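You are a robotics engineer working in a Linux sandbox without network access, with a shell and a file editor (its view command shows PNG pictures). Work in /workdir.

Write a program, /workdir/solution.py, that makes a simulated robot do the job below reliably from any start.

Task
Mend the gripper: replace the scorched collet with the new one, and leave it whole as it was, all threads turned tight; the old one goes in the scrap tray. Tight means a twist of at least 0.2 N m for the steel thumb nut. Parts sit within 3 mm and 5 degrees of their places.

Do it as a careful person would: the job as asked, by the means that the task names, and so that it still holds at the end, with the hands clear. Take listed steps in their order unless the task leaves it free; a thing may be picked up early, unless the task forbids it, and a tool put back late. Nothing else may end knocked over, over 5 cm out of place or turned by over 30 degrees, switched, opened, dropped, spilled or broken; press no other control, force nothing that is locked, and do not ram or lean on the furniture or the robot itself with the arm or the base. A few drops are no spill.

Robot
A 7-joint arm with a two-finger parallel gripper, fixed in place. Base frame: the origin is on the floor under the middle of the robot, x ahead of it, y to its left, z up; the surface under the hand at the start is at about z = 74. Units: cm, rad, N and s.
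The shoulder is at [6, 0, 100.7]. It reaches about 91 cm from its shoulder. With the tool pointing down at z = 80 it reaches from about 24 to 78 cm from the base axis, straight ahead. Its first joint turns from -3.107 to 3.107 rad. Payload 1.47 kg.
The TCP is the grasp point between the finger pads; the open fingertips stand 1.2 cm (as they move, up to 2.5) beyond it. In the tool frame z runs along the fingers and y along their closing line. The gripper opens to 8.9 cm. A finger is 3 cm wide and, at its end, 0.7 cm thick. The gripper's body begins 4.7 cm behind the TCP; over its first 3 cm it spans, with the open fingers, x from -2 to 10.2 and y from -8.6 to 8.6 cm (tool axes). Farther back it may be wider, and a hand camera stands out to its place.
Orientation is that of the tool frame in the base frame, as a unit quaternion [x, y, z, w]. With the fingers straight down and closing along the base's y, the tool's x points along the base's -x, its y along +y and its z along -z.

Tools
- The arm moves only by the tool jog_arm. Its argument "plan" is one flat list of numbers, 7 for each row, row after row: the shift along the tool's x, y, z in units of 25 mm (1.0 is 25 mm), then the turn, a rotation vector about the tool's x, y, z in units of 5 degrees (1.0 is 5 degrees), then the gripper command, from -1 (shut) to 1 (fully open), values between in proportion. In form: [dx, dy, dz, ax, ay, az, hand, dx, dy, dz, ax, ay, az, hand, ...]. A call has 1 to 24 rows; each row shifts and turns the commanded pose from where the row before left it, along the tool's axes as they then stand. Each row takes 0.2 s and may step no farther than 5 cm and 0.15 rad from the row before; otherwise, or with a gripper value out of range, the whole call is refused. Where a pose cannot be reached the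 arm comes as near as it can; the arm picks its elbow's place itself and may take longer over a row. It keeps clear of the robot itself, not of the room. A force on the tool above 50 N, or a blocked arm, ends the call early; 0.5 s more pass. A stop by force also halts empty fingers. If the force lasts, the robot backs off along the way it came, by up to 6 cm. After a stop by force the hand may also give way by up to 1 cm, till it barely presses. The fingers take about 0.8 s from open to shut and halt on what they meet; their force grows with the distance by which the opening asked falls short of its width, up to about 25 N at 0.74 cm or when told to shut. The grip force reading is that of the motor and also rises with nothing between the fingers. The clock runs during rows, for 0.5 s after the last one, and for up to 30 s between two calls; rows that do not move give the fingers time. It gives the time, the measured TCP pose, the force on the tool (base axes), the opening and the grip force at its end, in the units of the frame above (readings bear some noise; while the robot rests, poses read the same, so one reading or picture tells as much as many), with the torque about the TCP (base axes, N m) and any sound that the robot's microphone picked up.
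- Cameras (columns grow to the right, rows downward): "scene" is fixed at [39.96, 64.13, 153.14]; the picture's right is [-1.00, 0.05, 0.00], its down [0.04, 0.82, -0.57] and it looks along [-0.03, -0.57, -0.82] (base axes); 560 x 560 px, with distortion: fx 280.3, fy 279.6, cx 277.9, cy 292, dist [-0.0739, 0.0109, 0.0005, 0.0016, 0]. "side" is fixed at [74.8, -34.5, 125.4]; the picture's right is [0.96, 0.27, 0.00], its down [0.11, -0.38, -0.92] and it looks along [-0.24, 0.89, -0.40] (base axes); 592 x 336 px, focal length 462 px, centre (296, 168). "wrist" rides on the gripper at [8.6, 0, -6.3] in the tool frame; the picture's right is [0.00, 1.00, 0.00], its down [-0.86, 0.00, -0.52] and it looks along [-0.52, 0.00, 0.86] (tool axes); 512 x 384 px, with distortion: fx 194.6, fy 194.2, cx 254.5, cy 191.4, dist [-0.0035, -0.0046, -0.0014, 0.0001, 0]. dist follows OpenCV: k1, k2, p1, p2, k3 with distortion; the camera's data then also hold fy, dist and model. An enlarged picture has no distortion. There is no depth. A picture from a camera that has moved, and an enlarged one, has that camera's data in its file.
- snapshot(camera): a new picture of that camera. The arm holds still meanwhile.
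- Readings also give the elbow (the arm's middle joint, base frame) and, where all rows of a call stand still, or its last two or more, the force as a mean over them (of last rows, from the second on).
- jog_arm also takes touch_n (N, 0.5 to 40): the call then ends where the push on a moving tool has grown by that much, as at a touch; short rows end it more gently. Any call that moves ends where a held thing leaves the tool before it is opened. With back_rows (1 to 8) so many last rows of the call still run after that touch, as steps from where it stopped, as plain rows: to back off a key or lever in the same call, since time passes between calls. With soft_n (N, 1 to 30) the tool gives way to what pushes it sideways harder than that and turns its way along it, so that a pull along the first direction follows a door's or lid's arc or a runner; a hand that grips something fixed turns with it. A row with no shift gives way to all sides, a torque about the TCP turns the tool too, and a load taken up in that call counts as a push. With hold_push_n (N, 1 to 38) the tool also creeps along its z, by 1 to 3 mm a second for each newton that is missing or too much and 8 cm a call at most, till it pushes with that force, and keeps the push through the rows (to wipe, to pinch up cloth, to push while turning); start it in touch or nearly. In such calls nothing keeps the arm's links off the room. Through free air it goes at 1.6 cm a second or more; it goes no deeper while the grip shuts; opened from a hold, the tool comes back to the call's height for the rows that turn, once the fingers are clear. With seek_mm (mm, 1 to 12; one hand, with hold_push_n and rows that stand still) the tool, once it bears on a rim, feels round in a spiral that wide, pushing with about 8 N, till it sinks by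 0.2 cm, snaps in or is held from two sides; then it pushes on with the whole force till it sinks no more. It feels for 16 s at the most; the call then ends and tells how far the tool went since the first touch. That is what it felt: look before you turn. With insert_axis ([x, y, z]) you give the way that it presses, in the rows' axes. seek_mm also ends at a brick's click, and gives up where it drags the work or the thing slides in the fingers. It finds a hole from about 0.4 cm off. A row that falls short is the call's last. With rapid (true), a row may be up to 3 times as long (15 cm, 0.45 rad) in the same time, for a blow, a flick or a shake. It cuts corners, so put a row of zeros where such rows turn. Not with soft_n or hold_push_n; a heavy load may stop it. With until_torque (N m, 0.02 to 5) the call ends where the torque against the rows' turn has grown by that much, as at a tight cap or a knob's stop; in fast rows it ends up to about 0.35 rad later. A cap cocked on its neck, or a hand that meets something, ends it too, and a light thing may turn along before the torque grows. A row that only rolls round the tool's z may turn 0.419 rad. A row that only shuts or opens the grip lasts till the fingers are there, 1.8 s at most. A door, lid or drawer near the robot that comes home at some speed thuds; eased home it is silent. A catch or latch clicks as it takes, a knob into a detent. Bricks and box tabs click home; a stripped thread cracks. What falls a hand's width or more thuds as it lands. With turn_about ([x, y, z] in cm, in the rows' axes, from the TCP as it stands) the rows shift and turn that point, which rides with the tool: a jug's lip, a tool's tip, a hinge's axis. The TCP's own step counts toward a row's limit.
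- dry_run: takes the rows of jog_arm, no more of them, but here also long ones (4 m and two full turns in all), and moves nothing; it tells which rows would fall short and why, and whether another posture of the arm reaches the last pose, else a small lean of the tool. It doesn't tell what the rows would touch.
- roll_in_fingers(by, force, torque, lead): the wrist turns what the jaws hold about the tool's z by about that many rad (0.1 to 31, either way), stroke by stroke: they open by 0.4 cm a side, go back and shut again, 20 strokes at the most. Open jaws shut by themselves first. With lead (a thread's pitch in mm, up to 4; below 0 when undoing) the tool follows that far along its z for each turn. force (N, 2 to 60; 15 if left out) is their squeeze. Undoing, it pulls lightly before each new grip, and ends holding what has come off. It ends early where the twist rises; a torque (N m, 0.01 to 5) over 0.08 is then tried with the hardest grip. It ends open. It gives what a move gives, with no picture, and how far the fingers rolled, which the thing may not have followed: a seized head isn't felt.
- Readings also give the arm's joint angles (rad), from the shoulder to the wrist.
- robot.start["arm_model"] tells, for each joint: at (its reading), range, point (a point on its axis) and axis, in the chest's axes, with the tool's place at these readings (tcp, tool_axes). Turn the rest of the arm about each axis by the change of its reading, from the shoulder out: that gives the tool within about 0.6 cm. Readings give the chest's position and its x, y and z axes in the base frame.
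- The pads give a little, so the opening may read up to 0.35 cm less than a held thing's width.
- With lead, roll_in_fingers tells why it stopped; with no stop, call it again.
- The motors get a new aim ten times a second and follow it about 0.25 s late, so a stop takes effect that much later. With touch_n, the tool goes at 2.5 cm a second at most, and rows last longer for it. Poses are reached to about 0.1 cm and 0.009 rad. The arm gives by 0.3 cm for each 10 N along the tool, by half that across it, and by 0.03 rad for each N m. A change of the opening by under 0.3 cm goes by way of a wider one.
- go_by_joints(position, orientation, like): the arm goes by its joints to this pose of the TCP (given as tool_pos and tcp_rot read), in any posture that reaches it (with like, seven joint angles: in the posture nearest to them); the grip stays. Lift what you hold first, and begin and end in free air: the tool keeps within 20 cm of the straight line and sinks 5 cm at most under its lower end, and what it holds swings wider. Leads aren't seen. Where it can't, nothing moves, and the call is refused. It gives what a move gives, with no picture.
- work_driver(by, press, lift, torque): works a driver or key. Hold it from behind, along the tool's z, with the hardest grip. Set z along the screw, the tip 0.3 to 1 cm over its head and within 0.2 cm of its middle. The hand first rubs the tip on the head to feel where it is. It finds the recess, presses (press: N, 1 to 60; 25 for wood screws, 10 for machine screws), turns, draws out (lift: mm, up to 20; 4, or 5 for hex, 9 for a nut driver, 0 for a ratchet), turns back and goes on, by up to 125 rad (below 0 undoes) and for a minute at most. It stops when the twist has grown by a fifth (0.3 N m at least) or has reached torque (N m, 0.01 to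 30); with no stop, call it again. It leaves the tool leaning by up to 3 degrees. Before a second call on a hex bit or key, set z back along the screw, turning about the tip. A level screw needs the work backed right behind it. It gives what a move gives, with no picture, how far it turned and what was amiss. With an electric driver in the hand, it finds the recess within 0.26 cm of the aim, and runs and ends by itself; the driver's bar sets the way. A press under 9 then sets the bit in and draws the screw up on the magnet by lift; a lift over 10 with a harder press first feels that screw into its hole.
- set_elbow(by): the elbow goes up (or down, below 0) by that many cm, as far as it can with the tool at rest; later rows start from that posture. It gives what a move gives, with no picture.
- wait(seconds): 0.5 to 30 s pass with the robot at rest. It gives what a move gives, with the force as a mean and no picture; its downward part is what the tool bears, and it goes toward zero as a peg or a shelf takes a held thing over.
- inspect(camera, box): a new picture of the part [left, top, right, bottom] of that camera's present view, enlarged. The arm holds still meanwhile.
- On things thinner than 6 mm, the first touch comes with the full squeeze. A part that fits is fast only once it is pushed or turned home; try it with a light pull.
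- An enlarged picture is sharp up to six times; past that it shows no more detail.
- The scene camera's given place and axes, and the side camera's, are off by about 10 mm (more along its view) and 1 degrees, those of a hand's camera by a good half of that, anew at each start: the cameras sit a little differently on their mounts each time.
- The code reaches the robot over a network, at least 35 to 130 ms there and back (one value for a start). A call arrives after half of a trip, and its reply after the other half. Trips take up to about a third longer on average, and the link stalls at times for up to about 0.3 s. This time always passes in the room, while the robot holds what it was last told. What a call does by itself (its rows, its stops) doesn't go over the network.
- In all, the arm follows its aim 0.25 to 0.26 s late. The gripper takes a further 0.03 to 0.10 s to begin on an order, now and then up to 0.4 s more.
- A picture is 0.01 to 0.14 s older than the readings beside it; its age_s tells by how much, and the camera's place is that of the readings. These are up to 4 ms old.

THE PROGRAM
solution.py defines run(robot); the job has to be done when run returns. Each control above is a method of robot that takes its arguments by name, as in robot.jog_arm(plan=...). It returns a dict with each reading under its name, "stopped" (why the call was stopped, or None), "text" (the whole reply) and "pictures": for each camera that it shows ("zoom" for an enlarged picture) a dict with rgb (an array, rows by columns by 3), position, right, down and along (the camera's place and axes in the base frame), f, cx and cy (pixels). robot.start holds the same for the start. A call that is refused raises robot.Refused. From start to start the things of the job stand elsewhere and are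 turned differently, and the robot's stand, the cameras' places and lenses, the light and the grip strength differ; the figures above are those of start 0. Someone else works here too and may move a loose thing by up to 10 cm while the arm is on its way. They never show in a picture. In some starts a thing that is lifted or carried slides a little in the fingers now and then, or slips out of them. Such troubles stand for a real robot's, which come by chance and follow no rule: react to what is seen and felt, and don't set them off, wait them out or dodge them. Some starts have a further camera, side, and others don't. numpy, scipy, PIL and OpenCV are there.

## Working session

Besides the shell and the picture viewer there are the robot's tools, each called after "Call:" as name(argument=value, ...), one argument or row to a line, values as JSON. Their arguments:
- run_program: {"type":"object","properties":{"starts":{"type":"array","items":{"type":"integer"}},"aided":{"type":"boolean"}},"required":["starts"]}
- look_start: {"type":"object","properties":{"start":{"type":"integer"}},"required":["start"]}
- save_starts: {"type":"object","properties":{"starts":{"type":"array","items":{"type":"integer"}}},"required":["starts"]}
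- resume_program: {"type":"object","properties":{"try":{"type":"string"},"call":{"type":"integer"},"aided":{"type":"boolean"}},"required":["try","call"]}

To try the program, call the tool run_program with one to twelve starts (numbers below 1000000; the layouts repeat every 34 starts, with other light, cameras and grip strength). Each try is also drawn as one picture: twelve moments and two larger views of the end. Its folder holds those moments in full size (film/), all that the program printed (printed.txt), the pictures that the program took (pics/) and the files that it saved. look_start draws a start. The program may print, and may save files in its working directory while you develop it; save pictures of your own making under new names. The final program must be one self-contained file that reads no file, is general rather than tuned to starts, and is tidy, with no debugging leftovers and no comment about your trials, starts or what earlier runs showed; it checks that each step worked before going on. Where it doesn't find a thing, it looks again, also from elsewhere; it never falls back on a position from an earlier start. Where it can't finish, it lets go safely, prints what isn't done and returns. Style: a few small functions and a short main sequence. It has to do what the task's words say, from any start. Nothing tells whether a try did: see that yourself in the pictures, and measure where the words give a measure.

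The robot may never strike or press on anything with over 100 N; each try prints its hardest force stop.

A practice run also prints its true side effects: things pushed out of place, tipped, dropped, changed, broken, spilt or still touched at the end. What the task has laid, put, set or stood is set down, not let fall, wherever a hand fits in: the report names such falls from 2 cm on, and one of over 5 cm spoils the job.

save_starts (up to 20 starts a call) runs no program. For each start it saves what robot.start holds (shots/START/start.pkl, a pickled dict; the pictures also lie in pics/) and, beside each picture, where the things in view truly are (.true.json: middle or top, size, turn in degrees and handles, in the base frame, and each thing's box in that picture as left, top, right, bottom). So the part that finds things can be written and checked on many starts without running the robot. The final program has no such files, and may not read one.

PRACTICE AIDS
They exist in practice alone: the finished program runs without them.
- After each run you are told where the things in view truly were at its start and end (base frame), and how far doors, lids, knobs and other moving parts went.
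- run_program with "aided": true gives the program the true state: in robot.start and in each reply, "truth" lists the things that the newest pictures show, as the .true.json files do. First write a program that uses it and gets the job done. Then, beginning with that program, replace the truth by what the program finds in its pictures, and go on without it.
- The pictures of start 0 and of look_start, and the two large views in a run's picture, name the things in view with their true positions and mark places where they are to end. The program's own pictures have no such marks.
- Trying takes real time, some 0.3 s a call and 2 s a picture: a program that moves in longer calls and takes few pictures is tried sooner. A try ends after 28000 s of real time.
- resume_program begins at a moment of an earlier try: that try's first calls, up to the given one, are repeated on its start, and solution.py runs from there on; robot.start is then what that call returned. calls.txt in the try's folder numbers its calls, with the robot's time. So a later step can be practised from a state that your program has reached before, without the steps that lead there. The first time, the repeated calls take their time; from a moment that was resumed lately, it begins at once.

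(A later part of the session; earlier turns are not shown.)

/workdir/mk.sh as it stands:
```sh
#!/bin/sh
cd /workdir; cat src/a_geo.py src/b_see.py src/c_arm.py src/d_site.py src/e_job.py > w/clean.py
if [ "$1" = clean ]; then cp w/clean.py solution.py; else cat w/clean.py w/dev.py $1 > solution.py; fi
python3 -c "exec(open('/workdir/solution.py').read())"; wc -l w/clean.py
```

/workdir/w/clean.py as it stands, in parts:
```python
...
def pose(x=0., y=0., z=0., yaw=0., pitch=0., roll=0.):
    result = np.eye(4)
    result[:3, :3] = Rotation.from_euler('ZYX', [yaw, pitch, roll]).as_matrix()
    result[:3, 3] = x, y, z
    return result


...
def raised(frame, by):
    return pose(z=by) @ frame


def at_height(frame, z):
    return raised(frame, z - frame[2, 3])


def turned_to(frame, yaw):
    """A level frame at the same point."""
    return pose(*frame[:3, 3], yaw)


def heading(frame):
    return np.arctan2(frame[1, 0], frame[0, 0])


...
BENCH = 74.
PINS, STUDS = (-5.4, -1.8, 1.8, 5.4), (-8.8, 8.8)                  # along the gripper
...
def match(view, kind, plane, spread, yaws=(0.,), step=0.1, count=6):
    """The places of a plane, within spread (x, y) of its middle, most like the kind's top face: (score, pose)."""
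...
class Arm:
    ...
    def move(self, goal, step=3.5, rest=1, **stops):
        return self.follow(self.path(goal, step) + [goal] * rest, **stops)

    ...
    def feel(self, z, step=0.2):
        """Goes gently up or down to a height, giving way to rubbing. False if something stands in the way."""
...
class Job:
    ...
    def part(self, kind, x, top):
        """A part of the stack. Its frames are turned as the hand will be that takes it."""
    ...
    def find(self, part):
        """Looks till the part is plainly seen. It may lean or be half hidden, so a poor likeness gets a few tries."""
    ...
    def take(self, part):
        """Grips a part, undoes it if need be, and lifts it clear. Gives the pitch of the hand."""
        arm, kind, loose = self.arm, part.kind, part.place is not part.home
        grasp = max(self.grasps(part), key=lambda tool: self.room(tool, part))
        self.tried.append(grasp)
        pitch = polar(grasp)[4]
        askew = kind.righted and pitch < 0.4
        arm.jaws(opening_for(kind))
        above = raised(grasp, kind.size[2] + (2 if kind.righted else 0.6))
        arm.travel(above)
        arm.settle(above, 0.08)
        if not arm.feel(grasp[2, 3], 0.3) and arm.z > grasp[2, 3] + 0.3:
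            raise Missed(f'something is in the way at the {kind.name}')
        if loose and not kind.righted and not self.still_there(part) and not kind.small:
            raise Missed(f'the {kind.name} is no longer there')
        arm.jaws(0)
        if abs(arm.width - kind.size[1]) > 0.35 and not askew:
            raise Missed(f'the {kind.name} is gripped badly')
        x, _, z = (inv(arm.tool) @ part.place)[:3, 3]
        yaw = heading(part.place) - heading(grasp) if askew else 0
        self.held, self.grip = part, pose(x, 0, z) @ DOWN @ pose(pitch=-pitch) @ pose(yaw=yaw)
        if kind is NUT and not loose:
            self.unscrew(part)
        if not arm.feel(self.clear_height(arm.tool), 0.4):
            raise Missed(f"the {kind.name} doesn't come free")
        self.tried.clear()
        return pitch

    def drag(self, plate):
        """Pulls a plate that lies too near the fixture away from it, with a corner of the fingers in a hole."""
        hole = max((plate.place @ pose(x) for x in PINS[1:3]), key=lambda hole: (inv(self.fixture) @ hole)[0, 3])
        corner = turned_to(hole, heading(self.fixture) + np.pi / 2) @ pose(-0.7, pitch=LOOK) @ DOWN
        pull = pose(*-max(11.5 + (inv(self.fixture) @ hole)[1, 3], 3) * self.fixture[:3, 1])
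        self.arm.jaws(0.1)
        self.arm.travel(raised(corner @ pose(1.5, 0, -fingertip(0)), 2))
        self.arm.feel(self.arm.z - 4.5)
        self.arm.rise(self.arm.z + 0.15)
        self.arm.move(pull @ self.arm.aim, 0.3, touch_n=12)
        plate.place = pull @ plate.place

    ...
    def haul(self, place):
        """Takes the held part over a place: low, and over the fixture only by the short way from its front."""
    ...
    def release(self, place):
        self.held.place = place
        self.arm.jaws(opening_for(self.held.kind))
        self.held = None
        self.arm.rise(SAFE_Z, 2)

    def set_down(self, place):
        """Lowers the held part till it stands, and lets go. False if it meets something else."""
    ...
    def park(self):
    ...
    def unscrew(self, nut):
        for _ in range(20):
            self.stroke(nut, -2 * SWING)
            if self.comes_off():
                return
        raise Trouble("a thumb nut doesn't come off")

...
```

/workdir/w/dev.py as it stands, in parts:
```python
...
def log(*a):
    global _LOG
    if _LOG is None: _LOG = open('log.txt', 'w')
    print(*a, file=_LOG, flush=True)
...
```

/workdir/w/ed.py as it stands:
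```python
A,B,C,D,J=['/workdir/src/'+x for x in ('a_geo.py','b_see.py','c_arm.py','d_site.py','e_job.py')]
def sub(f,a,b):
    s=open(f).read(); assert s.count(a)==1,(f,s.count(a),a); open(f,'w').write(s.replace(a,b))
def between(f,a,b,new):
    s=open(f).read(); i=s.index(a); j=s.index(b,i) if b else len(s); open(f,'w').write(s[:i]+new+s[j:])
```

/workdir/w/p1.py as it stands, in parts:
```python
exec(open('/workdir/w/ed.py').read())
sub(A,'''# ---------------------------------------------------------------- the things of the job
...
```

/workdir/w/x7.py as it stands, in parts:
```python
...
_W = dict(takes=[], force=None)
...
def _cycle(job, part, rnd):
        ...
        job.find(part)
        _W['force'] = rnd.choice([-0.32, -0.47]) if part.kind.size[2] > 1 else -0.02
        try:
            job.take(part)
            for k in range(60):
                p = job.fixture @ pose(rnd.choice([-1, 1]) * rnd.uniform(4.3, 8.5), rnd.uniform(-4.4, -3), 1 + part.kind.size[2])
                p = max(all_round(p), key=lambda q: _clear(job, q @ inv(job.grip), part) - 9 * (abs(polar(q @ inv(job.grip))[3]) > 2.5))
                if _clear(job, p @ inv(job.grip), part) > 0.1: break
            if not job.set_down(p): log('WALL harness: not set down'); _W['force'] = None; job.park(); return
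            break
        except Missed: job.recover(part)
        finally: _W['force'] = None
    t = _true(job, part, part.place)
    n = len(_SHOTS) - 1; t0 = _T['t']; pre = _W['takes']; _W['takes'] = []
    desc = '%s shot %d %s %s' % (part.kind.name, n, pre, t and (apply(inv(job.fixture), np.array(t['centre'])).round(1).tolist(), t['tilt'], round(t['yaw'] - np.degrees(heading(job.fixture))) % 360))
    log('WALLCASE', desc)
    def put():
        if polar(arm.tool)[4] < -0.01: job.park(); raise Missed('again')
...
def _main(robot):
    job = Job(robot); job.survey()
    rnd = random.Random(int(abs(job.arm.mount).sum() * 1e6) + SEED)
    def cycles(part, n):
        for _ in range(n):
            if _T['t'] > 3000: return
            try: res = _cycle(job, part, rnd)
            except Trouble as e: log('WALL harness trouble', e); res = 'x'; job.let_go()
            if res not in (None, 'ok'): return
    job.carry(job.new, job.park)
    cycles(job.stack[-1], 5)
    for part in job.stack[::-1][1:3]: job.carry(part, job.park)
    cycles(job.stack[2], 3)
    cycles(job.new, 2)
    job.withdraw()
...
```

```bash
cd /workdir && python3 - <<'E'
exec(open('/workdir/w/ed.py').read())
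sub(J,"""            self.unscrew(part)
        if not arm.feel(""","""            self.unscrew(part)
        self.draw_out(part)
        if not arm.feel(""")
sub(J,"""    def drag(self, plate):""",'''    def draw_out(self, part):
        """Takes a part that is gripped at the fixture's foot out from under what overhangs it."""
        x, _, z = (inv(self.fixture) @ part.place)[:3, 3]
        out = (part.place - self.fixture @ pose(np.clip(x, *STUDS)))[:2, 3]
        if z < 5.5 and norm(out) < 6:
            self.arm.move(pose(*out * (6 / norm(out) - 1), 0.3) @ self.arm.aim, 0.3, touch_n=6)

    def drag(self, plate):''')
f='/workdir/w/x7.py'
sub(f,"""            if not job.set_down(p): log('WALL harness: not set down'); _W['force'] = None; job.park(); return
""","""            q = pose(*-3 * job.fixture[:3, 1]) @ p
            job.haul(q); arm.feel((q @ inv(job.grip))[2, 3] + 0.3, 0.5)
            if not arm.move(raised(p, 0.25) @ inv(job.grip), 0.2, touch_n=3): log('WALL harness: touch on the way in'); arm.move(pose(*-0.2 * job.fixture[:3, 1]) @ arm.aim)
            arm.feel(BENCH, 0.12); job.release(at_height(turned_to(arm.tool @ job.grip, heading(p)), p[2, 3]))
""")
sub(f,"cycles(job.stack[-1], 5)","cycles(job.stack[-1], 4)")
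E
./mk.sh w/x7.py
```

```text
1084 w/clean.py
```

Call:
run_program(
  starts=[28,3,14,19,26,31],
  aided=true,
)

```text
start 28: the program ran to its end; ended at 3083 s after 1604 calls; force stops 1, the hardest at 52 N; side effects: none; picture: runs/039_start28/film.png
truly, at the start (base frame, cm): collet middle [60.2, 39.5, 81.8], turned -45.0 degrees; new collet middle [56.0, 32.1, 76.0], turned 13.0 degrees; collet middle [65.3, 34.4, 81.8], turned -45.0 degrees; collet middle [67.8, 31.9, 81.8], turned -45.0 degrees; silver keeper plate middle [64.0, 35.7, 80.6], turned -45.0 degrees; black stripper plate middle [64.0, 35.7, 83.4], turned -45.0 degrees; white spacer middle [57.8, 41.9, 82.0], turned -45.0 degrees; white spacer middle [70.2, 29.5, 82.0], turned -45.0 degrees; steel thumb nut middle [57.8, 41.9, 84.5], turned -45.0 degrees; steel thumb nut middle [70.2, 29.5, 84.5], turned -45.0 degrees; scorched collet middle [62.7, 37.0, 81.8], turned -45.0 degrees; scrap top [41.0, 52.2, 74.4], turned -51.0 degrees
truly, at the end (base frame, cm): collet middle [60.2, 39.5, 81.8], turned -45.0 degrees; new collet middle [47.8, 28.0, 76.0], turned 3.0 degrees; collet middle [65.3, 34.4, 81.8], turned -45.0 degrees; collet middle [67.8, 31.9, 81.8], turned -45.0 degrees; silver keeper plate middle [64.0, 35.7, 80.6], turned -45.0 degrees; black stripper plate middle [32.6, 35.4, 74.4], turned -45.0 degrees; white spacer middle [57.8, 41.9, 82.0], turned -45.0 degrees; white spacer middle [55.5, 39.5, 75.7], turned -39.0 degrees; steel thumb nut middle [48.1, 19.8, 74.7], turned -170.0 degrees; steel thumb nut middle [52.0, 10.9, 74.7], turned -61.0 degrees; scorched collet middle [62.7, 37.0, 81.8], turned -45.0 degrees; scrap top [41.0, 52.2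, 74.4], turned -51.0 degrees; scrap tray middle [41.0, 52.2, 75.5], turned -51.0 degrees

start 3: the program ran to its end; ended at 2052 s after 972 calls; force stops 0; side effects: none; picture: runs/039_start3/film.png
truly, at the start (base frame, cm): collet middle [60.5, -19.6, 81.8], turned -90.0 degrees; new collet middle [54.6, -47.9, 76.0], turned -165.0 degrees; collet middle [60.5, -26.8, 81.8], turned -90.0 degrees; collet middle [60.5, -30.4, 81.8], turned -90.0 degrees; silver keeper plate middle [60.5, -25.0, 80.6], turned -90.0 degrees; black stripper plate middle [60.5, -25.0, 83.4], turned -90.0 degrees; white spacer middle [60.5, -33.8, 82.0], turned -90.0 degrees; steel thumb nut middle [60.5, -16.2, 84.5], turned -90.0 degrees; steel thumb nut middle [60.5, -33.8, 84.5], turned -90.0 degrees; scorched collet middle [60.5, -23.2, 81.8], turned -90.0 degrees; scrap top [69.7, 2.1, 74.4], turned -99.0 degrees
truly, at the end (base frame, cm): collet middle [60.5, -19.6, 81.8], turned -90.0 degrees; new collet middle [56.5, -3.0, 76.0], turned -152.0 degrees; collet middle [60.5, -26.8, 81.8], turned -90.0 degrees; collet middle [60.6, -30.4, 81.8], turned -91.0 degrees; silver keeper plate middle [60.5, -25.0, 80.6], turned -90.0 degrees; black stripper plate middle [38.4, -52.5, 74.4], turned -90.0 degrees; white spacer middle [60.5, -16.2, 82.0], turned -90.0 degrees; white spacer middle [58.0, 10.5, 75.0], turned -9.0 degrees; steel thumb nut middle [38.1, -16.7, 74.7], turned 160.0 degrees; steel thumb nut middle [57.8, -31.6, 75.7], turned 133.0 degrees; scorched collet middle [60.5, -23.2, 81.8], turned -90.0 degrees; scrap top [69.7, 2.1, 74.4], turned -99.0 degrees; scrap tray middle [69.7, 2.1, 75.5], turned -99.0 degrees

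start 14: the program ran to its end; ended at 2185 s after 1049 calls; force stops 0; side effects: none; picture: runs/039_start14/film.png
truly, at the start (base frame, cm): collet middle [60.2, 32.5, 81.8], turned -45.0 degrees; new collet middle [84.3, 13.2, 76.0], turned 47.0 degrees; collet middle [65.3, 27.4, 81.8], turned -45.0 degrees; collet middle [67.8, 24.8, 81.8], turned -45.0 degrees; silver keeper plate middle [64.0, 28.6, 80.6], turned -45.0 degrees; black stripper plate middle [64.0, 28.6, 83.4], turned -45.0 degrees; white spacer middle [57.8, 34.9, 82.0], turned -45.0 degrees; steel thumb nut middle [57.8, 34.9, 84.5], turned -45.0 degrees; steel thumb nut middle [70.2, 22.4, 84.5], turned -45.0 degrees; scorched collet middle [62.7, 29.9, 81.8], turned -45.0 degrees; scrap top [45.3, 42.8, 74.4], turned -82.0 degrees
truly, at the end (base frame, cm): collet middle [60.2, 32.5, 81.8], turned -45.0 degrees; new collet middle [59.1, 8.8, 76.0], turned 85.0 degrees; collet middle [65.3, 27.4, 81.8], turned -45.0 degrees; collet middle [67.8, 24.8, 81.8], turned -45.0 degrees; silver keeper plate middle [64.0, 28.6, 80.6], turned -45.0 degrees; black stripper plate middle [35.5, 25.5, 74.4], turned -45.0 degrees; white spacer middle [57.8, 34.9, 82.0], turned -45.0 degrees; white spacer middle [52.3, 1.3, 75.0], turned 135.0 degrees; steel thumb nut middle [51.3, 9.9, 74.7], turned -166.0 degrees; steel thumb nut middle [29.4, 44.4, 74.7], turned -110.0 degrees; scorched collet middle [62.7, 29.9, 81.8], turned -45.0 degrees; scrap top [45.3, 42.8, 74.4], turned -82.0 degrees

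start 19: the program ran to its end; ended at 2031 s after 980 calls; force stops 0; side effects: none; picture: runs/039_start19/film.png
truly, at the start (base frame, cm): collet middle [19.6, 60.5, 81.8], turned 0.0 degrees; new collet middle [45.0, 53.2, 76.0], turned 135.0 degrees; collet middle [26.8, 60.5, 81.8], turned 0.0 degrees; collet middle [30.4, 60.5, 81.8], turned 0.0 degrees; silver keeper plate middle [25.0, 60.5, 80.6], turned 0.0 degrees; black stripper plate middle [25.0, 60.5, 83.4], turned 0.0 degrees; white spacer middle [33.8, 60.5, 82.0], turned 0.0 degrees; steel thumb nut middle [16.2, 60.5, 84.5], turned 0.0 degrees; steel thumb nut middle [33.8, 60.5, 84.5], turned 0.0 degrees; scorched collet middle [23.2, 60.5, 81.8], turned 0.0 degrees; scrap top [1.9, 61.0, 74.4], turned -1.0 degrees
truly, at the end (base frame, cm): collet middle [19.6, 60.5, 81.8], turned 0.0 degrees; new collet middle [34.0, 42.4, 76.0], turned -18.0 degrees; collet middle [26.8, 60.6, 81.8], turned 0.0 degrees; collet middle [30.4, 60.5, 81.8], turned 0.0 degrees; silver keeper plate middle [25.0, 60.5, 80.6], turned 0.0 degrees; black stripper plate middle [3.2, 37.9, 74.4], turned 3.0 degrees; white spacer middle [16.2, 60.5, 82.0], turned 0.0 degrees; white spacer middle [-1.5, 48.0, 75.0], turned 50.0 degrees; steel thumb nut middle [26.0, 37.9, 74.7], turned -127.0 degrees; steel thumb nut middle [-10.5, 49.1, 74.7], turned 148.0 degrees; scorched collet middle [23.2, 60.5, 81.8], turned 0.0 degrees; scrap top [1.9, 61.0, 74.4], turned -1.0 degrees; leaflet middle [33.6, 82.4, 87.3], turned -4.0 degrees

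start 26: the program ran to its end; ended at 2239 s after 1128 calls; force stops 0; side effects: none; picture: runs/039_start26/film.png
truly, at the start (base frame, cm): collet middle [53.1, 46.6, 81.8], turned -45.0 degrees; new collet middle [80.8, 37.4, 76.0], turned 28.0 degrees; collet middle [58.2, 41.5, 81.8], turned -45.0 degrees; collet middle [60.7, 39.0, 81.8], turned -45.0 degrees; silver keeper plate middle [56.9, 42.8, 80.6], turned -45.0 degrees; black stripper plate middle [56.9, 42.8, 83.4], turned -45.0 degrees; white spacer middle [50.7, 49.0, 82.0], turned -45.0 degrees; steel thumb nut middle [50.7, 49.0, 84.5], turned -45.0 degrees; steel thumb nut middle [63.1, 36.6, 84.5], turned -45.0 degrees; scorched collet middle [55.6, 44.1, 81.8], turned -45.0 degrees; scrap top [43.0, 61.6, 74.4], turned -71.0 degrees
truly, at the end (base frame, cm): collet middle [53.1, 46.6, 81.8], turned -45.0 degrees; new collet middle [16.9, 45.2, 76.0], turned -107.0 degrees; collet middle [58.2, 41.5, 81.8], turned -45.0 degrees; collet middle [60.7, 39.0, 81.8], turned -45.0 degrees; silver keeper plate middle [56.9, 42.8, 80.6], turned -45.0 degrees; black stripper plate middle [20.2, 56.3, 74.4], turned -45.0 degrees; white spacer middle [50.7, 49.1, 82.0], turned -45.0 degrees; white spacer middle [22.9, 40.1, 75.0], turned 55.0 degrees; steel thumb nut middle [31.5, 35.7, 74.7], turned -47.0 degrees; steel thumb nut middle [41.0, 27.0, 74.7], turned 112.0 degrees; scorched collet middle [55.7, 44.1, 81.8], turned -45.0 degrees; scrap top [43.0, 61.6, 74.4], turned -71.0 degrees; scrap tray middle [43.0, 61.6, 75.5], turned -71.0 degrees

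start 31: the program ran to its end; ended at 2139 s after 1067 calls; force stops 0; side effects: none; picture: runs/039_start31/film.png
truly, at the start (base frame, cm): collet middle [53.1, 39.5, 81.8], turned -45.0 degrees; new collet middle [40.9, 38.2, 76.0], turned -100.0 degrees; collet middle [58.2, 34.4, 81.8], turned -45.0 degrees; collet middle [60.7, 31.9, 81.8], turned -45.0 degrees; silver keeper plate middle [56.9, 35.7, 80.6], turned -45.0 degrees; black stripper plate middle [56.9, 35.7, 83.4], turned -45.0 degrees; white spacer middle [50.7, 41.9, 82.0], turned -45.0 degrees; white spacer middle [63.1, 29.5, 82.0], turned -45.0 degrees; steel thumb nut middle [50.7, 41.9, 84.5], turned -45.0 degrees; steel thumb nut middle [63.1, 29.5, 84.5], turned -45.0 degrees; scorched collet middle [55.6, 37.0, 81.8], turned -45.0 degrees; scrap top [32.2, 54.7, 74.4], turned -27.0 degrees
truly, at the end (base frame, cm): collet middle [53.1, 39.5, 81.8], turned -45.0 degrees; new collet middle [55.9, 11.3, 76.0], turned -151.0 degrees; collet middle [58.2, 34.4, 81.8], turned -45.0 degrees; collet middle [60.7, 31.9, 81.8], turned -45.0 degrees; silver keeper plate middle [56.9, 35.8, 80.6], turned -45.0 degrees; black stripper plate middle [40.3, 20.6, 74.4], turned -45.0 degrees; white spacer middle [50.7, 42.0, 82.0], turned -45.0 degrees; white spacer middle [66.6, 12.7, 75.0], turned -83.0 degrees; steel thumb nut middle [24.6, 38.2, 74.7], turned -124.0 degrees; steel thumb nut middle [15.9, 45.0, 74.7], turned -101.0 degrees; scorched collet middle [55.7, 37.0, 81.8], turned -45.0 degrees; scrap top [32.2, 54.7, 74.4], turned -27.0 degrees
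```

```bash
cd /workdir; grep '^WALL ' runs/039_*/log.txt | sed 's/runs.039_//; s/.log.txt:WALL//' | cut -c1-330
```

```text
start14 thumb nut shot 28 ['-0.47 the fingers are empty', -0.47] ([-7.3, -4.3, 1.7], 0, 336) ok in 69 s [-0.47, 0.0]
start14 harness: touch on the way in
start14 thumb nut shot 37 [-0.47] ([4.3, -4.1, 2.3], 90, 10) ok in 87 s [0.45, 0.0]
start14 thumb nut shot 46 [-0.47] ([6.5, -3.8, 1.7], 0, 134) ok in 73 s [-0.32, 0.0]
start14 thumb nut shot 55 [-0.32] ([9.0, -4.1, 2.3], 90, 182) ok in 132 s [-0.32, 0.45, 0.0]
start14 spacer shot 62 [-0.02] ([8.4, -4.0, 1.7], 90, 220) ok in 114 s [-0.17, 0.45, 0.0]
start14 spacer shot 71 [-0.02] ([5.5, -4.1, 1.7], 90, 299) ok in 114 s [-0.02, 0.45, 0.0]
start14 spacer shot 80 [-0.02] ([8.3, -4.1, 1.7], 90, 351) ok in 80 s [0.45, 0.0]
start14 harness: touch on the way in
start14 new collet shot 88 [-0.47] ([-8.2, -6.3, 1.9], 113, 187) ok in 141 s [-0.92, 0.45, 0.0]
start14 harness: touch on the way in
start14 new collet shot 97 [-0.32] ([-7.7, -6.5, 1.9], 113, 330) ok in 169 s [-0.92, 0.0, 0.45, 0.0]
start19 thumb nut shot 25 [-0.47] ([6.4, -3.8, 1.7], 0, 276) ok in 72 s [-0.32, 0.0]
start19 thumb nut shot 33 [-0.47] ([8.5, -4.2, 1.7], 0, 275) ok in 72 s [-0.32, 0.0]
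start19 harness: touch on the way in
start19 thumb nut shot 42 [-0.47] None ok in 193 s [0.45, '0.45 the fingers are empty', 0.45, 0.0]
start19 thumb nut shot 55 [-0.32] ([4.9, -3.7, 1.7], 0, 127) ok in 72 s [-0.32, 0.0]
start19 spacer shot 62 [-0.02] ([8.4, -3.7, 1.7], 90, 348) ok in 133 s [-0.02, 0.45, 0.0]
start19 harness: touch on the way in
start19 spacer shot 71 [-0.02] ([5.2, -4.2, 1.7], 90, 161) ok in 112 s [-0.32, 0.45, 0.0]
start19 harness: touch on the way in
start19 spacer shot 80 [-0.02] ([-6.7, -4.8, 1.7], 90, 171) ok in 135 s [-0.92, 0.45, 0.0]
start19 harness: touch on the way in
start19 new collet shot 90 [-0.47] ([-6.8, -4.9, 3.0], 0, 183) ok in 67 s [-0.32, 0.0]
start19 new collet shot 99 [-0.32] ([5.2, -4.3, 2.4], 98, 179) ok in 84 s [0.45, 0.0]
start26 thumb nut shot 23 [-0.47] ([4.4, -3.3, 2.2], 90, 270) ok in 110 s [-0.32, 0.45, 0.0]
start26 thumb nut shot 33 [-0.32] ([4.8, -3.5, 1.6], 0, 181) ok in 66 s [-0.32, 0.0]
start26 thumb nut shot 42 [-0.32] None ok in 350 s ['-0.47 the fingers are empty', '0.45 omething is in the way', '-0.32 omething is in the way', '0.45 omething is in the way', '-0.30 omething is in the way', '0.45 omething is in the way', '0.45 omething is in the way', '-0.92 the fingers are empty', 0.45, -0.62, 0.45, 0.0]
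start26 thumb nut shot 64 [-0.32, -0.47] ([5.4, -3.5, 1.6], 0, 166) ok in 66 s [-0.32, 0.0]
start26 spacer shot 76 [-0.47] ([5.1, -4.1, 1.9], 0, 267) ok in 65 s [-0.47, 0.0]
start26 spacer shot 84 [-0.32] ([5.3, -3.9, 1.9], 0, 267) ok in 68 s [-0.32, 0.0]
start26 spacer shot 93 [-0.02] ([8.4, -3.6, 1.6], 90, 350) ok in 112 s [-0.02, 0.45, -0.0]
start26 harness: touch on the way in
start26 new collet shot 102 [-0.47] ([-10.1, -22.1, 1.4], 96, 63) ok in 126 s [0.0, 0.45, 0.0]
start26 harness: touch on the way in
start26 new collet shot 117 [-0.47, -0.47] ([-6.3, -4.7, 2.9], 1, 275) ok in 79 s [-0.32, -0.0]
start28 thumb nut shot 26 ['-0.47 the fingers are empty', -0.47] ([4.5, -3.8, 1.7], 0, 335) ok in 64 s [-0.32, 0.0]
start28 thumb nut shot 35 [-0.32] ([5.2, -4.1, 1.7], 180, 349) ok in 145 s [-0.32, 0.45, 0.45, 0.0]
start28 thumb nut shot 46 [-0.32] ([5.2, -3.8, 1.7], 0, 16) ok in 66 s [-0.32, 0.0]
start28 thumb nut shot 55 [-0.47] ([6.7, -3.7, 1.7], 180, 316) ok in 145 s [-0.32, 0.45, 0.45, 0.0]
start28 spacer shot 65 [-0.02] ([8.4, -4.0, 1.7], 90, 170) ok in 112 s [-0.17, 0.45, 0.0]
start28 spacer shot 74 [-0.02] ([8.5, -3.7, 1.7], 90, 169) ok in 122 s [-0.02, 0.45, 0.0]
start28 spacer shot 83 [-0.02] ([-8.7, -3.3, 1.7], 90, 6) FAILED the spacer can't be found in 1333 s ['-0.17 the fingers are empty', '-0.17 the fingers are empty', '-0.15 the fingers are empty', '0.00 the fingers are empty', '-0.92 the fingers are empty', '-0.60 the fingers are empty']
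start3 thumb nut shot 25 [-0.47] ([5.2, -3.4, 2.3], 90, 265) ok in 120 s [-0.32, 0.45, 0.0]
start3 thumb nut shot 33 [-0.47] ([5.7, -3.9, 1.7], 0, 99) ok in 68 s [-0.32, 0.0]
start3 thumb nut shot 42 [-0.32] ([6.3, -3.5, 1.7], 180, 219) FAILED the thumb nut couldn't be moved in 305 s ['-0.32 the fingers are empty', '0.45 omething is in the way', '0.45 omething is in the way', '0.45 omething is in the way', '-0.32 omething is in the way', '0.45 omething is in the way', '0.00 omething is in the way', '
start3 spacer shot 61 [-0.02] ([-4.9, -3.9, 1.7], 90, 190) ok in 128 s [-0.02, 0.45, 0.0]
start3 harness: touch on the way in
start3 spacer shot 70 [-0.02] ([6.0, -7.5, 1.0], 0, 256) ok in 116 s [-0.02, '0.00 the fingers are empty', 0.0]
start3 spacer shot 82 [-0.47] ([-8.0, -4.4, 2.0], 0, 54) ok in 69 s [-0.32, 0.0]
start3 harness: touch on the way in
start3 new collet shot 91 [-0.32] ([7.9, -6.4, 1.9], 112, 26) ok in 83 s [0.45, 0.0]
start3 harness: touch on the way in
start3 new collet shot 99 [-0.32] ([8.2, -6.2, 1.9], 113, 216) ok in 84 s [0.45, 0.0]
start31 thumb nut shot 24 [-0.47] ([7.9, -4.0, 1.7], 0, 281) ok in 71 s [-0.32, 0.0]
start31 thumb nut shot 32 [-0.47] ([7.6, -3.6, 1.7], 0, 286) ok in 70 s [-0.32, 0.0]
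start31 thumb nut shot 43 ['-0.47 the fingers are empty', -0.47] ([5.3, -4.3, 1.7], 180, 95) ok in 154 s [-0.47, 0.45, 0.45, 0.0]
start31 thumb nut shot 53 [-0.32] ([4.7, -4.3, 1.7], 180, 101) ok in 192 s [-0.47, 0.45, 0.45, '0.00 the fingers are empty', 0.0]
start31 spacer shot 66 [-0.47] ([4.9, -3.4, 2.0], 180, 224) ok in 66 s [-0.32, 0.0]
start31 harness: touch on the way in
start31 spacer shot 75 [-0.02] ([-7.4, -3.7, 1.7], 90, 178) ok in 115 s [-0.02, 0.45, 0.0]
start31 spacer shot 84 [-0.02] ([8.3, -3.8, 1.7], 90, 31) ok in 110 s [-0.17, 0.45, 0.0]
start31 harness: touch on the way in
start31 new collet shot 93 [-0.32] ([6.9, -4.6, 2.3], 99, 39) ok in 85 s [0.45, 0.0]
start31 new collet shot 101 [-0.32] ([6.5, -4.8, 2.3], 100, 221) ok in 87 s [0.45, 0.0]
```

```bash
cd /workdir && grep -n "stopped'" runs/039_start28/log.txt | grep -v "touch;" | grep -v "torque\|twist" | cut -c1-420 | head; python3 - <<'E'
import re
L=open('/workdir/runs/039_start28/log.txt').read().split('\n')
i0=[i for i,l in enumerate(L) if l.startswith('WALLCASE spacer shot 83')][0]
n=0
for i,l in enumerate(L[i0:],i0):
    if re.match(r'\s*(TAKE|grasps|FIND|WALL)',l) or ('recognise' in l and float(l.split('-> ')[1][:4])>0.55): print(i,l[:230]); n+=1
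    if n>70: break
E
```

```text
253:     . 296.8 [52.16 11.94 81.65][ 14.6 -26.9   0. ] aim [0. 0. 0.] F [-0.6, -0.6, -0.6] Tz -0.03 w 0.03 15.1 q3 -0.01 q5 0.215 q7 -0.176 ez 128.96 {'stopped': 'stopped in row 13: the held thing left the tool; the commanded pose is now the measured one', 'stopped in row 13': 'the held thing left the tool; the commanded pose is now the measured one'}
1191:     . 1223.5 [32.67 35.4  82.29][135.1   0.    0.1] aim [0. 0. 0.] F [0.0, -0.6, 0.2] Tz -0.02 w 0.01 21.1 q3 0.639 q5 -0.168 q7 -1.307 ez 128.72 {'stopped': 'stopped in row 13: the held thing left the tool; the commanded pose is now the measured one', 'stopped in row 13': 'the held thing left the tool; the commanded pose is now the measured one'}
3287:     . 2510.6 [70.36 28.31 83.69][-80.   -0.2   0.9] aim [0. 0. 0.] F [1.8, 0.7, -0.1] Tz 0.01 w 0.62 0.1 q3 -0.112 q5 0.094 q7 1.777 ez 112.22 {'stopped': 'stopped in row 1: the force on the tool passed its limit at 52 N (the readings are from after the stop); the commanded pose is now the measured one', 'stops so far': '1, the hardest at 52 N', 'stopped in row 1': 'the force on the tool passed its limit at 52 
1700 WALLCASE spacer shot 83 [-0.02] ([-8.7, -3.3, 1.7], 90, 6)
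1702  FIND 1743.9 spacer LYING
1710   recognise spacer LYING [55.01 38.92 75.83][3.9 0.  0. ] -> 0.73 [55.48 39.35 75.83][47.4  0.   0. ] ERR [-0.02 -0.15  0.13] yaw -39.0 tilt 90 (0.1s)
1739   recognise spacer LYING [53.6  40.52 75.83][3.9 0.  0. ] -> 0.72 [55.48 39.35 75.83][47.4  0.   0. ] ERR [-0.02 -0.15  0.13] yaw -39.0 tilt 90 (0.1s)
1764   recognise spacer [58.12 42.85 83.03][43.1  0.   0. ] -> 0.65 [57.79 41.91 83.03][43.1  0.   0. ] ERR [-0.01  0.01  0.03] yaw -45.0 tilt 0 (0.0s)
1824   recognise spacer LYING [55.22 38.96 75.83][135.   0.   0.] -> 0.72 [55.36 39.24 75.83][51.8  0.   0. ] ERR [-0.14 -0.26  0.13] yaw -39.0 tilt 90 (0.1s)
1832   recognise spacer LYING [54.52 39.67 75.83][132.5   0.    0. ] -> 0.73 [55.42 39.28 75.83][-131.9    0.     0. ] ERR [-0.08 -0.22  0.13] yaw -39.0 tilt 90 (0.1s)
2072  TAKE 1912.0 spacer LYING
2073   grasps spacer LYING -> [68.71 26.8  83.89][69.7 -9.7 -0. ] polar [ 0.4  68.19 83.89  0.81 -0.17 -0.  ] room 3.1 (0.7s)
2082  TAKE RAISED Missed('the fingers are empty')
2088  FIND 1930.4 spacer LYING
2199   recognise spacer [58.12 42.99 83.03][-135.7    0.     0. ] -> 0.62 [57.82 41.91 83.03][-135.7    0.     0. ] ERR [0.02 0.01 0.03] yaw -45.0 tilt 0 (0.0s)
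2209   recognise spacer LYING [53.81 40.23 75.83][-45.   0.   0.] -> 0.66 [55.29 39.31 75.83][43.1  0.   0. ] ERR [-0.21 -0.19  0.13] yaw -39.0 tilt 90 (0.1s)
2364   recognise spacer LYING [56.07 41.08 81.83][132.5   0.    0. ] -> 0.61 [55.07 39.21 81.83][-124.5    0.     0. ] ERR [-0.43 -0.29  6.13] yaw -39.0 tilt 90 (0.1s)
2398   recognise spacer LYING [55.08 38.96 75.83][132.5   0.    0. ] -> 0.77 [55.38 39.23 75.83][-131.9    0.     0. ] ERR [-0.12 -0.27  0.13] yaw -39.0 tilt 90 (0.1s)
2478  TAKE 2101.7 spacer LYING
2479   grasps spacer LYING -> [69.52 26.68 83.89][104.   -9.7  -0. ] polar [ 0.4  68.9  83.89  1.42 -0.17 -0.  ] room 2.9 (0.8s)
2489  TAKE RAISED Missed('the fingers are empty')
2495  FIND 2126.0 spacer LYING
2619   recognise spacer [58.12 42.85 83.03][-135.7    0.     0. ] -> 0.63 [57.79 41.91 83.03][-135.7    0.     0. ] ERR [-0.01  0.01  0.03] yaw -45.0 tilt 0 (0.0s)
2629   recognise spacer LYING [53.74 40.16 75.83][-45.   0.   0.] -> 0.71 [55.44 39.31 75.83][-135.7    0.     0. ] ERR [-0.06 -0.19  0.13] yaw -39.0 tilt 90 (0.1s)
2771   recognise spacer LYING [56.   41.01 81.83][-46.3   0.    0. ] -> 0.61 [54.97 39.2  81.83][-122.    0.    0.] ERR [-0.53 -0.3   6.13] yaw -39.0 tilt 90 (0.1s)
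2805   recognise spacer LYING [55.15 38.89 75.83][-46.3   0.    0. ] -> 0.74 [55.38 39.38 75.83][49.3  0.   0. ] ERR [-0.12 -0.12  0.13] yaw -39.0 tilt 90 (0.1s)
2875  TAKE 2295.1 spacer LYING
2876   grasps spacer LYING -> [69.08 28.11 83.87][87.  -8.6 -0. ] polar [ 0.42 69.06 83.87  1.1  -0.15 -0.  ] room 2.9 (0.8s)
2887  TAKE RAISED Missed('the fingers are empty')
2901  FIND 2326.5 spacer LYING
3015   recognise spacer LYING [53.67 40.23 75.83][-45.   0.   0.] -> 0.67 [55.44 39.31 75.83][-135.7    0.     0. ] ERR [-0.06 -0.19  0.13] yaw -39.0 tilt 90 (0.1s)
3021   recognise spacer [58.12 42.85 83.03][-135.7    0.     0. ] -> 0.64 [57.78 41.91 83.03][-135.7    0.     0. ] ERR [-0.02  0.01  0.03] yaw -45.0 tilt 0 (0.0s)
3163   recognise spacer [56.   41.15 83.03][132.5   0.    0. ] -> 0.58 [57.78 41.92 83.03][132.5   0.    0. ] ERR [-0.02  0.02  0.03] yaw -45.0 tilt 0 (0.0s)
3165   recognise spacer LYING [56.   41.15 81.83][132.5   0.    0. ] -> 0.60 [55.07 39.21 81.83][-124.5    0.     0. ] ERR [-0.43 -0.29  6.13] yaw -39.0 tilt 90 (0.1s)
3207   recognise spacer LYING [55.08 38.96 75.83][-46.3   0.    0. ] -> 0.75 [55.37 39.38 75.83][49.3  0.   0. ] ERR [-0.13 -0.12  0.13] yaw -39.0 tilt 90 (0.1s)
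3277  TAKE 2490.6 spacer LYING
3278   grasps spacer LYING -> [69.08 28.04 83.68][-79.2   0.   -0. ] polar [ 0.42 69.03 83.68 -1.8   0.   -0.  ] room 2.6 (0.9s)
3287  TAKE RAISED Missed('the fingers are empty')
3293  FIND 2514.9 spacer LYING
3406   recognise spacer LYING [53.74 40.16 75.83][-45.   0.   0.] -> 0.68 [55.36 39.24 75.83][-135.7    0.     0. ] ERR [-0.14 -0.26  0.13] yaw -39.0 tilt 90 (0.1s)
3420   recognise spacer [58.27 42.85 83.03][43.1  0.   0. ] -> 0.63 [57.76 41.92 83.03][43.1  0.   0. ] ERR [-0.04  0.02  0.03] yaw -45.0 tilt 0 (0.0s)
3548   recognise spacer LYING [56.07 41.08 81.83][132.5   0.    0. ] -> 0.58 [55.   39.29 81.83][-124.5    0.     0. ] ERR [-0.5  -0.21  6.13] yaw -39.0 tilt 90 (0.1s)
3598   recognise spacer LYING [55.22 38.96 75.83][-46.3   0.    0. ] -> 0.74 [55.37 39.24 75.83][49.3  0.   0. ] ERR [-0.13 -0.26  0.13] yaw -39.0 tilt 90 (0.1s)
3678  TAKE 2679.4 spacer LYING
3679   grasps spacer LYING -> [69.14 26.65 83.88][ 86.9 -52.7  -0. ] polar [ 0.4  68.54 83.88  1.12 -0.92 -0.  ] room 2.5 (0.9s)
3688  TAKE RAISED Missed('the fingers are empty')
3700  FIND 2709.1 spacer LYING
3816   recognise spacer [58.12 42.85 83.03][43.1  0.   0. ] -> 0.64 [57.79 41.93 83.03][43.1  0.   0. ] ERR [-0.01  0.03  0.03] yaw -45.0 tilt 0 (0.0s)
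3826   recognise spacer LYING [53.74 40.16 75.83][-45.   0.   0.] -> 0.69 [55.36 39.39 75.83][-135.7    0.     0. ] ERR [-0.14 -0.11  0.13] yaw -39.0 tilt 90 (0.1s)
3920   recognise spacer LYING [54.87 41.72 75.83][-46.3   0.    0. ] -> 0.57 [55.31 39.38 75.83][-47.5   0.    0. ] ERR [-0.19 -0.12  0.13] yaw -39.0 tilt 90 (0.1s)
3976   recognise spacer LYING [56.07 41.08 81.83][-46.3   0.    0. ] -> 0.59 [55.04 39.27 81.83][56.8  0.   0. ] ERR [-0.46 -0.23  6.13] yaw -39.0 tilt 90 (0.1s)
4018   recognise spacer LYING [55.15 38.89 75.83][-46.3   0.    0. ] -> 0.72 [55.38 39.38 75.83][49.3  0.   0. ] ERR [-0.12 -0.12  0.13] yaw -39.0 tilt 90 (0.1s)
4024   recognise spacer [59.18 42.78 83.03][132.5   0.    0. ] -> 0.58 [57.77 41.94 83.03][132.5   0.    0. ] ERR [-0.03  0.04  0.03] yaw -45.0 tilt 0 (0.0s)
4090  TAKE 2880.6 spacer LYING
4091   grasps spacer LYING -> [69.34 27.55 84.09][ 98.3 -34.4  -0. ] polar [ 0.41 69.07 84.09  1.31 -0.6  -0.  ] room 2.2 (0.8s)
4101  TAKE RAISED Missed('the fingers are empty')
4109  FIND 2905.0 spacer LYING
4213   recognise spacer [58.12 42.85 83.03][-135.7    0.     0. ] -> 0.65 [57.79 41.92 83.03][-135.7    0.     0. ] ERR [-0.01  0.02  0.03] yaw -45.0 tilt 0 (0.0s)
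4223   recognise spacer LYING [53.67 40.23 75.83][-45.   0.   0.] -> 0.67 [55.36 39.24 75.83][-135.7    0.     0. ] ERR [-0.14 -0.26  0.13] yaw -39.0 tilt 90 (0.1s)
4368   recognise spacer [56.07 41.08 83.03][132.5   0.    0. ] -> 0.56 [57.79 41.91 83.03][132.5   0.    0. ] ERR [-0.01  0.01  0.03] yaw -45.0 tilt 0 (0.0s)
4370   recognise spacer LYING [56.07 41.08 81.83][132.5   0.    0. ] -> 0.61 [55.   39.29 81.83][-124.5    0.     0. ] ERR [-0.5  -0.21  6.13] yaw -39.0 tilt 90 (0.1s)
4404   recognise spacer LYING [55.08 38.96 75.83][132.5   0.    0. ] -> 0.78 [55.38 39.23 75.83][-131.9    0.     0. ] ERR [-0.12 -0.27  0.13] yaw -39.0 tilt 90 (0.1s)
4468  FIND RAISED Trouble("the spacer can't be found")
4474 WALL spacer shot 83 [-0.02] ([-8.7, -3.3, 1.7], 90, 6) FAILED the spacer can't be found in 1333 s ['-0.17 the fingers are empty', '-0.17 the fingers are empty', '-0.15 the fingers are empty', '0.00 the fingers are empty', '-0.92 t
```

```bash
cd /workdir && python3 - <<'E'
import re,glob
for f in sorted(glob.glob('/workdir/runs/039_start*/log.txt')):
    L=open(f).read().split('\n')
    for i,l in enumerate(L):
        if l.startswith(' TAKE RAISED') and 'empty' in l:
            k=max(j for j in range(i) if L[j].startswith(' TAKE ') and 'RAISED' not in L[j])
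            if 'nut' in L[k] and re.search(r'-0\.(32|47)',L[k+1].split('polar')[1]):
                print(f[14:25],L[k]); print(L[k+1][:150]); print('\n'.join(x[:150] for x in L[i-5:i])); print(next(x for x in L[i:] if 'recognise' in x)[:200])
E
```

```text
Traceback (most recent call last):
  File "<stdin>", line 7, in <module>
IndexError: list index out of range
```

```bash
cd /workdir && python3 - <<'E'
import re,glob
for f in sorted(glob.glob('/workdir/runs/039_start*/log.txt')):
    L=open(f).read().split('\n')
    for i,l in enumerate(L):
        if l.startswith(' TAKE RAISED') and 'empty' in l:
            k=max(j for j in range(i) if L[j].startswith(' TAKE ') and 'RAISED' not in L[j])
            if 'nut' in L[k] and re.search(r' -(18|26|27)\.',L[k+6]+L[k+5]):
                print(f[14:25],L[k]); print('\n'.join(x[:150] for x in L[i-5:i])); print(next(x for x in L[i:] if 'recognise' in x)[:200])
print()
import numpy as np
for f in sorted(glob.glob('/workdir/runs/02[5-9]_start*/log.txt')+glob.glob('/workdir/runs/03*_start*/log.txt')):
    L=open(f).read().split('\n')
    for i,l in enumerate(L):
        if l.startswith(' FIND') and 'RAISED' not in l:
            k=next((j for j in range(i+1,len(L)) if re.match(r' ?[A-Z]',L[j])),len(L)-1)
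            if sum('sightings' in x for x in L[i:k])>=15 and L[k].startswith(' TAKE'):
                g=next((x for x in L[k:k+3] if 'grasps' in x),None)
                if not g: continue
                p=np.array([float(a) for a in g.split('-> [')[1].split(']')[0].split()])
                R=[(float(x.split('-> ')[1][:4]),x) for x in L[i:k] if x.startswith('  recognise')]
                R=[(s,x) for s,x in R if np.linalg.norm(np.array([float(a) for a in x.split('-> ')[1].split('[')[1].split(']')[0].split()])-p)<3]
                s,x=max(R,default=(0,''))
                print(f[14:26],l,s,x[x.find('ERR'):][:60])
E
```

```text
039_start14  TAKE 290.5 thumb nut
   shot 23 [206, 190, 335, 286]
   candidates thumb nut [29.28 46.23 75.45][135.   0.   0.] 0.5 0.1 -> ['0.20 [28.86 46.51 75.45]', '-1.00 [29.99 46.23 75.45]', '-1.00 [29.99 46.23 7
     fit   <lambda>   -> [0.021, -0.003, -0.0, 0.0, 0.0, 0.0] 0.15 (0.0s)
  recognise thumb nut [29.28 46.23 75.45][135.   0.   0.] 0.5 -> 0.22 [28.84 46.53 75.45][135.   0.   0.] truth [([57.8, 34.9, 84.5], -45.0, 0), ([31.
     . 302.8 [28.69 45.15 77.23][ 63.5 -26.7  -0.1] aim [ 0.04 -0.01 -0.08] F [-0.2, 0.2, 0.5] Tz -0.05 w 0.0 14.3 q3 -0.119 q5 -0.489 q7 0.421 ez 126
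  recognise thumb nut INVERTED [29.28 46.23 75.46][135.   0.   0.] -> 0.00 [29.28 46.23 75.46][135.   0.   0.] truth [([57.8, 34.9, 84.5], -45.0, 0), ([31.4, 53.6, 74.7], -48.0, 0)] (0.0s)
039_start26  TAKE 720.9 thumb nut INVERTED
     . 729.4 [59.63 33.72 81.48][ 55.1 -26.6   0.2] aim [-0.01 -0.05  0.02] F [-0.3, -0.3, 0.6] Tz 0.0 w 5.08 0.1 q3 0.428 q5 -0.005 q7 -0.513 ez 122.
   settle [59.62 33.67 81.5 ][ 55.5 -26.9  -0. ] 0.08 -> off [ 0.01  0.05 -0.02] (0.0s)
     . 732.6 [59.61 33.69 78.02][ 55.  -26.6   0.3] aim [ 0.01 -0.02  0.03] F [-0.2, 0.3, -0.6] Tz 0.03 w 5.08 0.1 q3 0.4 q5 -0.024 q7 -0.517 ez 120.8
   feel 78.04552715940265 0.3 -> True z 78.02 (0.0s)
     . 734.0 [59.65 33.69 78.6 ][ 55.5 -27.    0. ] aim [-0.03 -0.02 -0.55] F [-5.0, -2.8, 8.4] Tz 0.02 w 0.01 22.7 q3 0.41 q5 -0.024 q7 -0.524 ez 121
  recognise thumb nut INVERTED [60.31 34.67 76.5 ][15.3  0.   0. ] -> 0.77 [60.71 35.09 76.5 ][15.3  0.   0. ] ERR [-0.09 -0.01  0.08] yaw 114.0 tilt 180 (0.0s)
039_start28  TAKE 281.5 thumb nut
     fit   <lambda>   -> [0.02, -0.043, 0.002, 0.0, 0.0, 0.0] 0.99 (0.0s)
  recognise thumb nut [53.31 12.29 75.48][-45.   0.   0.] 0.5 -> 0.91 [53.29 12.25 75.48][-45.   0.   0.] ERR [-0.01 -0.05  0.05] yaw -148.0 tilt 0 (0
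     . 293.4 [52.07 12.   77.2 ][ 14.6 -27.1   0.1] aim [ 0.06 -0.01 -0.03] F [1.1, 1.6, 1.6] Tz -0.01 w 2.59 28.0 q3 0.106 q5 0.201 q7 -0.176 ez 126.
     . 296.8 [52.16 11.94 81.65][ 14.6 -26.9   0. ] aim [0. 0. 0.] F [-0.6, -0.6, -0.6] Tz -0.03 w 0.03 15.1 q3 -0.01 q5 0.215 q7 -0.176 ez 128.96 {'s
   FEEL RAISED Missed('the fingers are empty')
  recognise thumb nut INVERTED [53.36 12.25 75.48][-45.   0.   0.] -> 0.48 [52.72 12.75 75.48][-45.   0.   0.] truth [([57.8, 41.9, 84.5], -45.0, 0), ([52.6, 12.7, 74.7], -145.0, 0)] (0.0s)
039_start3/  TAKE 720.3 thumb nut INVERTED
     . 730.2 [ 55.38 -31.34  81.4 ][  2.6 -18.2   0.2] aim [-0.01 -0.05 -0.01] F [0.1, -0.5, -1.1] Tz 0.01 w 5.0 0.0 q3 0.463 q5 -0.014 q7 -0.696 ez 1
   settle [ 55.37 -31.39  81.39][  2.8 -18.3  -0. ] 0.08 -> off [0.01 0.05 0.01] (0.0s)
     . 733.4 [ 55.39 -31.47  78.05][  2.6 -18.2   0.2] aim [-0.02  0.08 -0.11] F [0.2, -1.0, -0.2] Tz -0.03 w 5.0 0.0 q3 0.429 q5 -0.038 q7 -0.695 ez 
   feel 77.94263613234627 0.3 -> True z 78.05 (0.0s)
     . 734.8 [ 55.52 -31.59  78.54][  2.7 -18.5  -0.1] aim [-0.15  0.2  -0.6 ] F [-0.6, 0.9, 7.1] Tz -0.02 w 0.0 17.9 q3 0.435 q5 -0.035 q7 -0.698 ez 
  recognise thumb nut INVERTED [ 56.92 -31.32  76.47][-37.3   0.    0. ] -> 0.70 [ 57.6  -31.58  76.47][-37.3   0.    0. ] ERR [-0.1   0.02  0.04] yaw 133.0 tilt 180 (0.0s)
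039_start31  TAKE 580.1 thumb nut
   shot 41 [192, 200, 317, 294]
   candidates thumb nut [15.85 44.9  75.47][54.6  0.   0. ] 0.5 0.1 -> ['0.87 [15.83 45.04 75.47]', '-1.00 [15.97 44.21 75.47]', '-1.00 [15.97 44.21 7
     fit   <lambda>   -> [0.012, -0.024, -0.01, 0.0, 0.0, 0.0] 0.82 (0.0s)
  recognise thumb nut [15.85 44.9  75.47][54.6  0.   0. ] 0.5 -> 0.82 [15.86 45.04 75.46][54.6  0.   0. ] ERR [-0.04  0.04  0.03] yaw 39.0 tilt 180 (0
     . 593.5 [15.59 43.94 77.65][ 77.5 -27.2   0. ] aim [ 0.   -0.22 -0.49] F [0.4, -1.0, 5.7] Tz 0.0 w 0.0 22.6 q3 0.017 q5 0.04 q7 -0.028 ez 127.92 
  recognise thumb nut INVERTED [15.86 45.04 75.47][54.6  0.   0. ] -> 0.71 [15.9  45.62 75.47][54.6  0.   0. ] ERR [ 0.   -0.08  0.04] yaw 35.0 tilt 180 (0.0s)

025_start25/  FIND 1141.4 new collet 0.57 ERR [-3.15 -0.91  0.53] yaw -26.0 tilt 96 (0.0s)
025_start25/  FIND 1329.8 new collet 0.56 ERR [-3.31 -0.83  0.63] yaw 74.0 tilt 96 (0.0s)
038_start26/  FIND 327.1 thumb nut 0.65 ERR [-0.31 -0.27 -0.43] yaw -111.0 tilt 51 (0.0s)
039_start28/  FIND 1743.9 spacer LYING 0.55 ERR [ 13.65 -11.51   6.13] yaw -39.0 tilt 90 (0.1s)
039_start28/  FIND 1930.4 spacer LYING 0.55 ERR [ 13.71 -11.58   6.13] yaw -39.0 tilt 90 (0.1s)
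039_start28/  FIND 2126.0 spacer LYING 0.54 ERR [ 13.58 -11.46   6.13] yaw -39.0 tilt 90 (0.1s)
039_start28/  FIND 2326.5 spacer LYING 0.54 ERR [ 13.58 -11.46   6.13] yaw -39.0 tilt 90 (0.1s)
039_start28/  FIND 2514.9 spacer LYING 0.53 ERR [ 13.72 -11.46   6.13] yaw -39.0 tilt 90 (0.1s)
039_start28/  FIND 2709.1 spacer LYING 0.55 ERR [ 13.78 -11.54   6.13] yaw -39.0 tilt 90 (0.1s)
```

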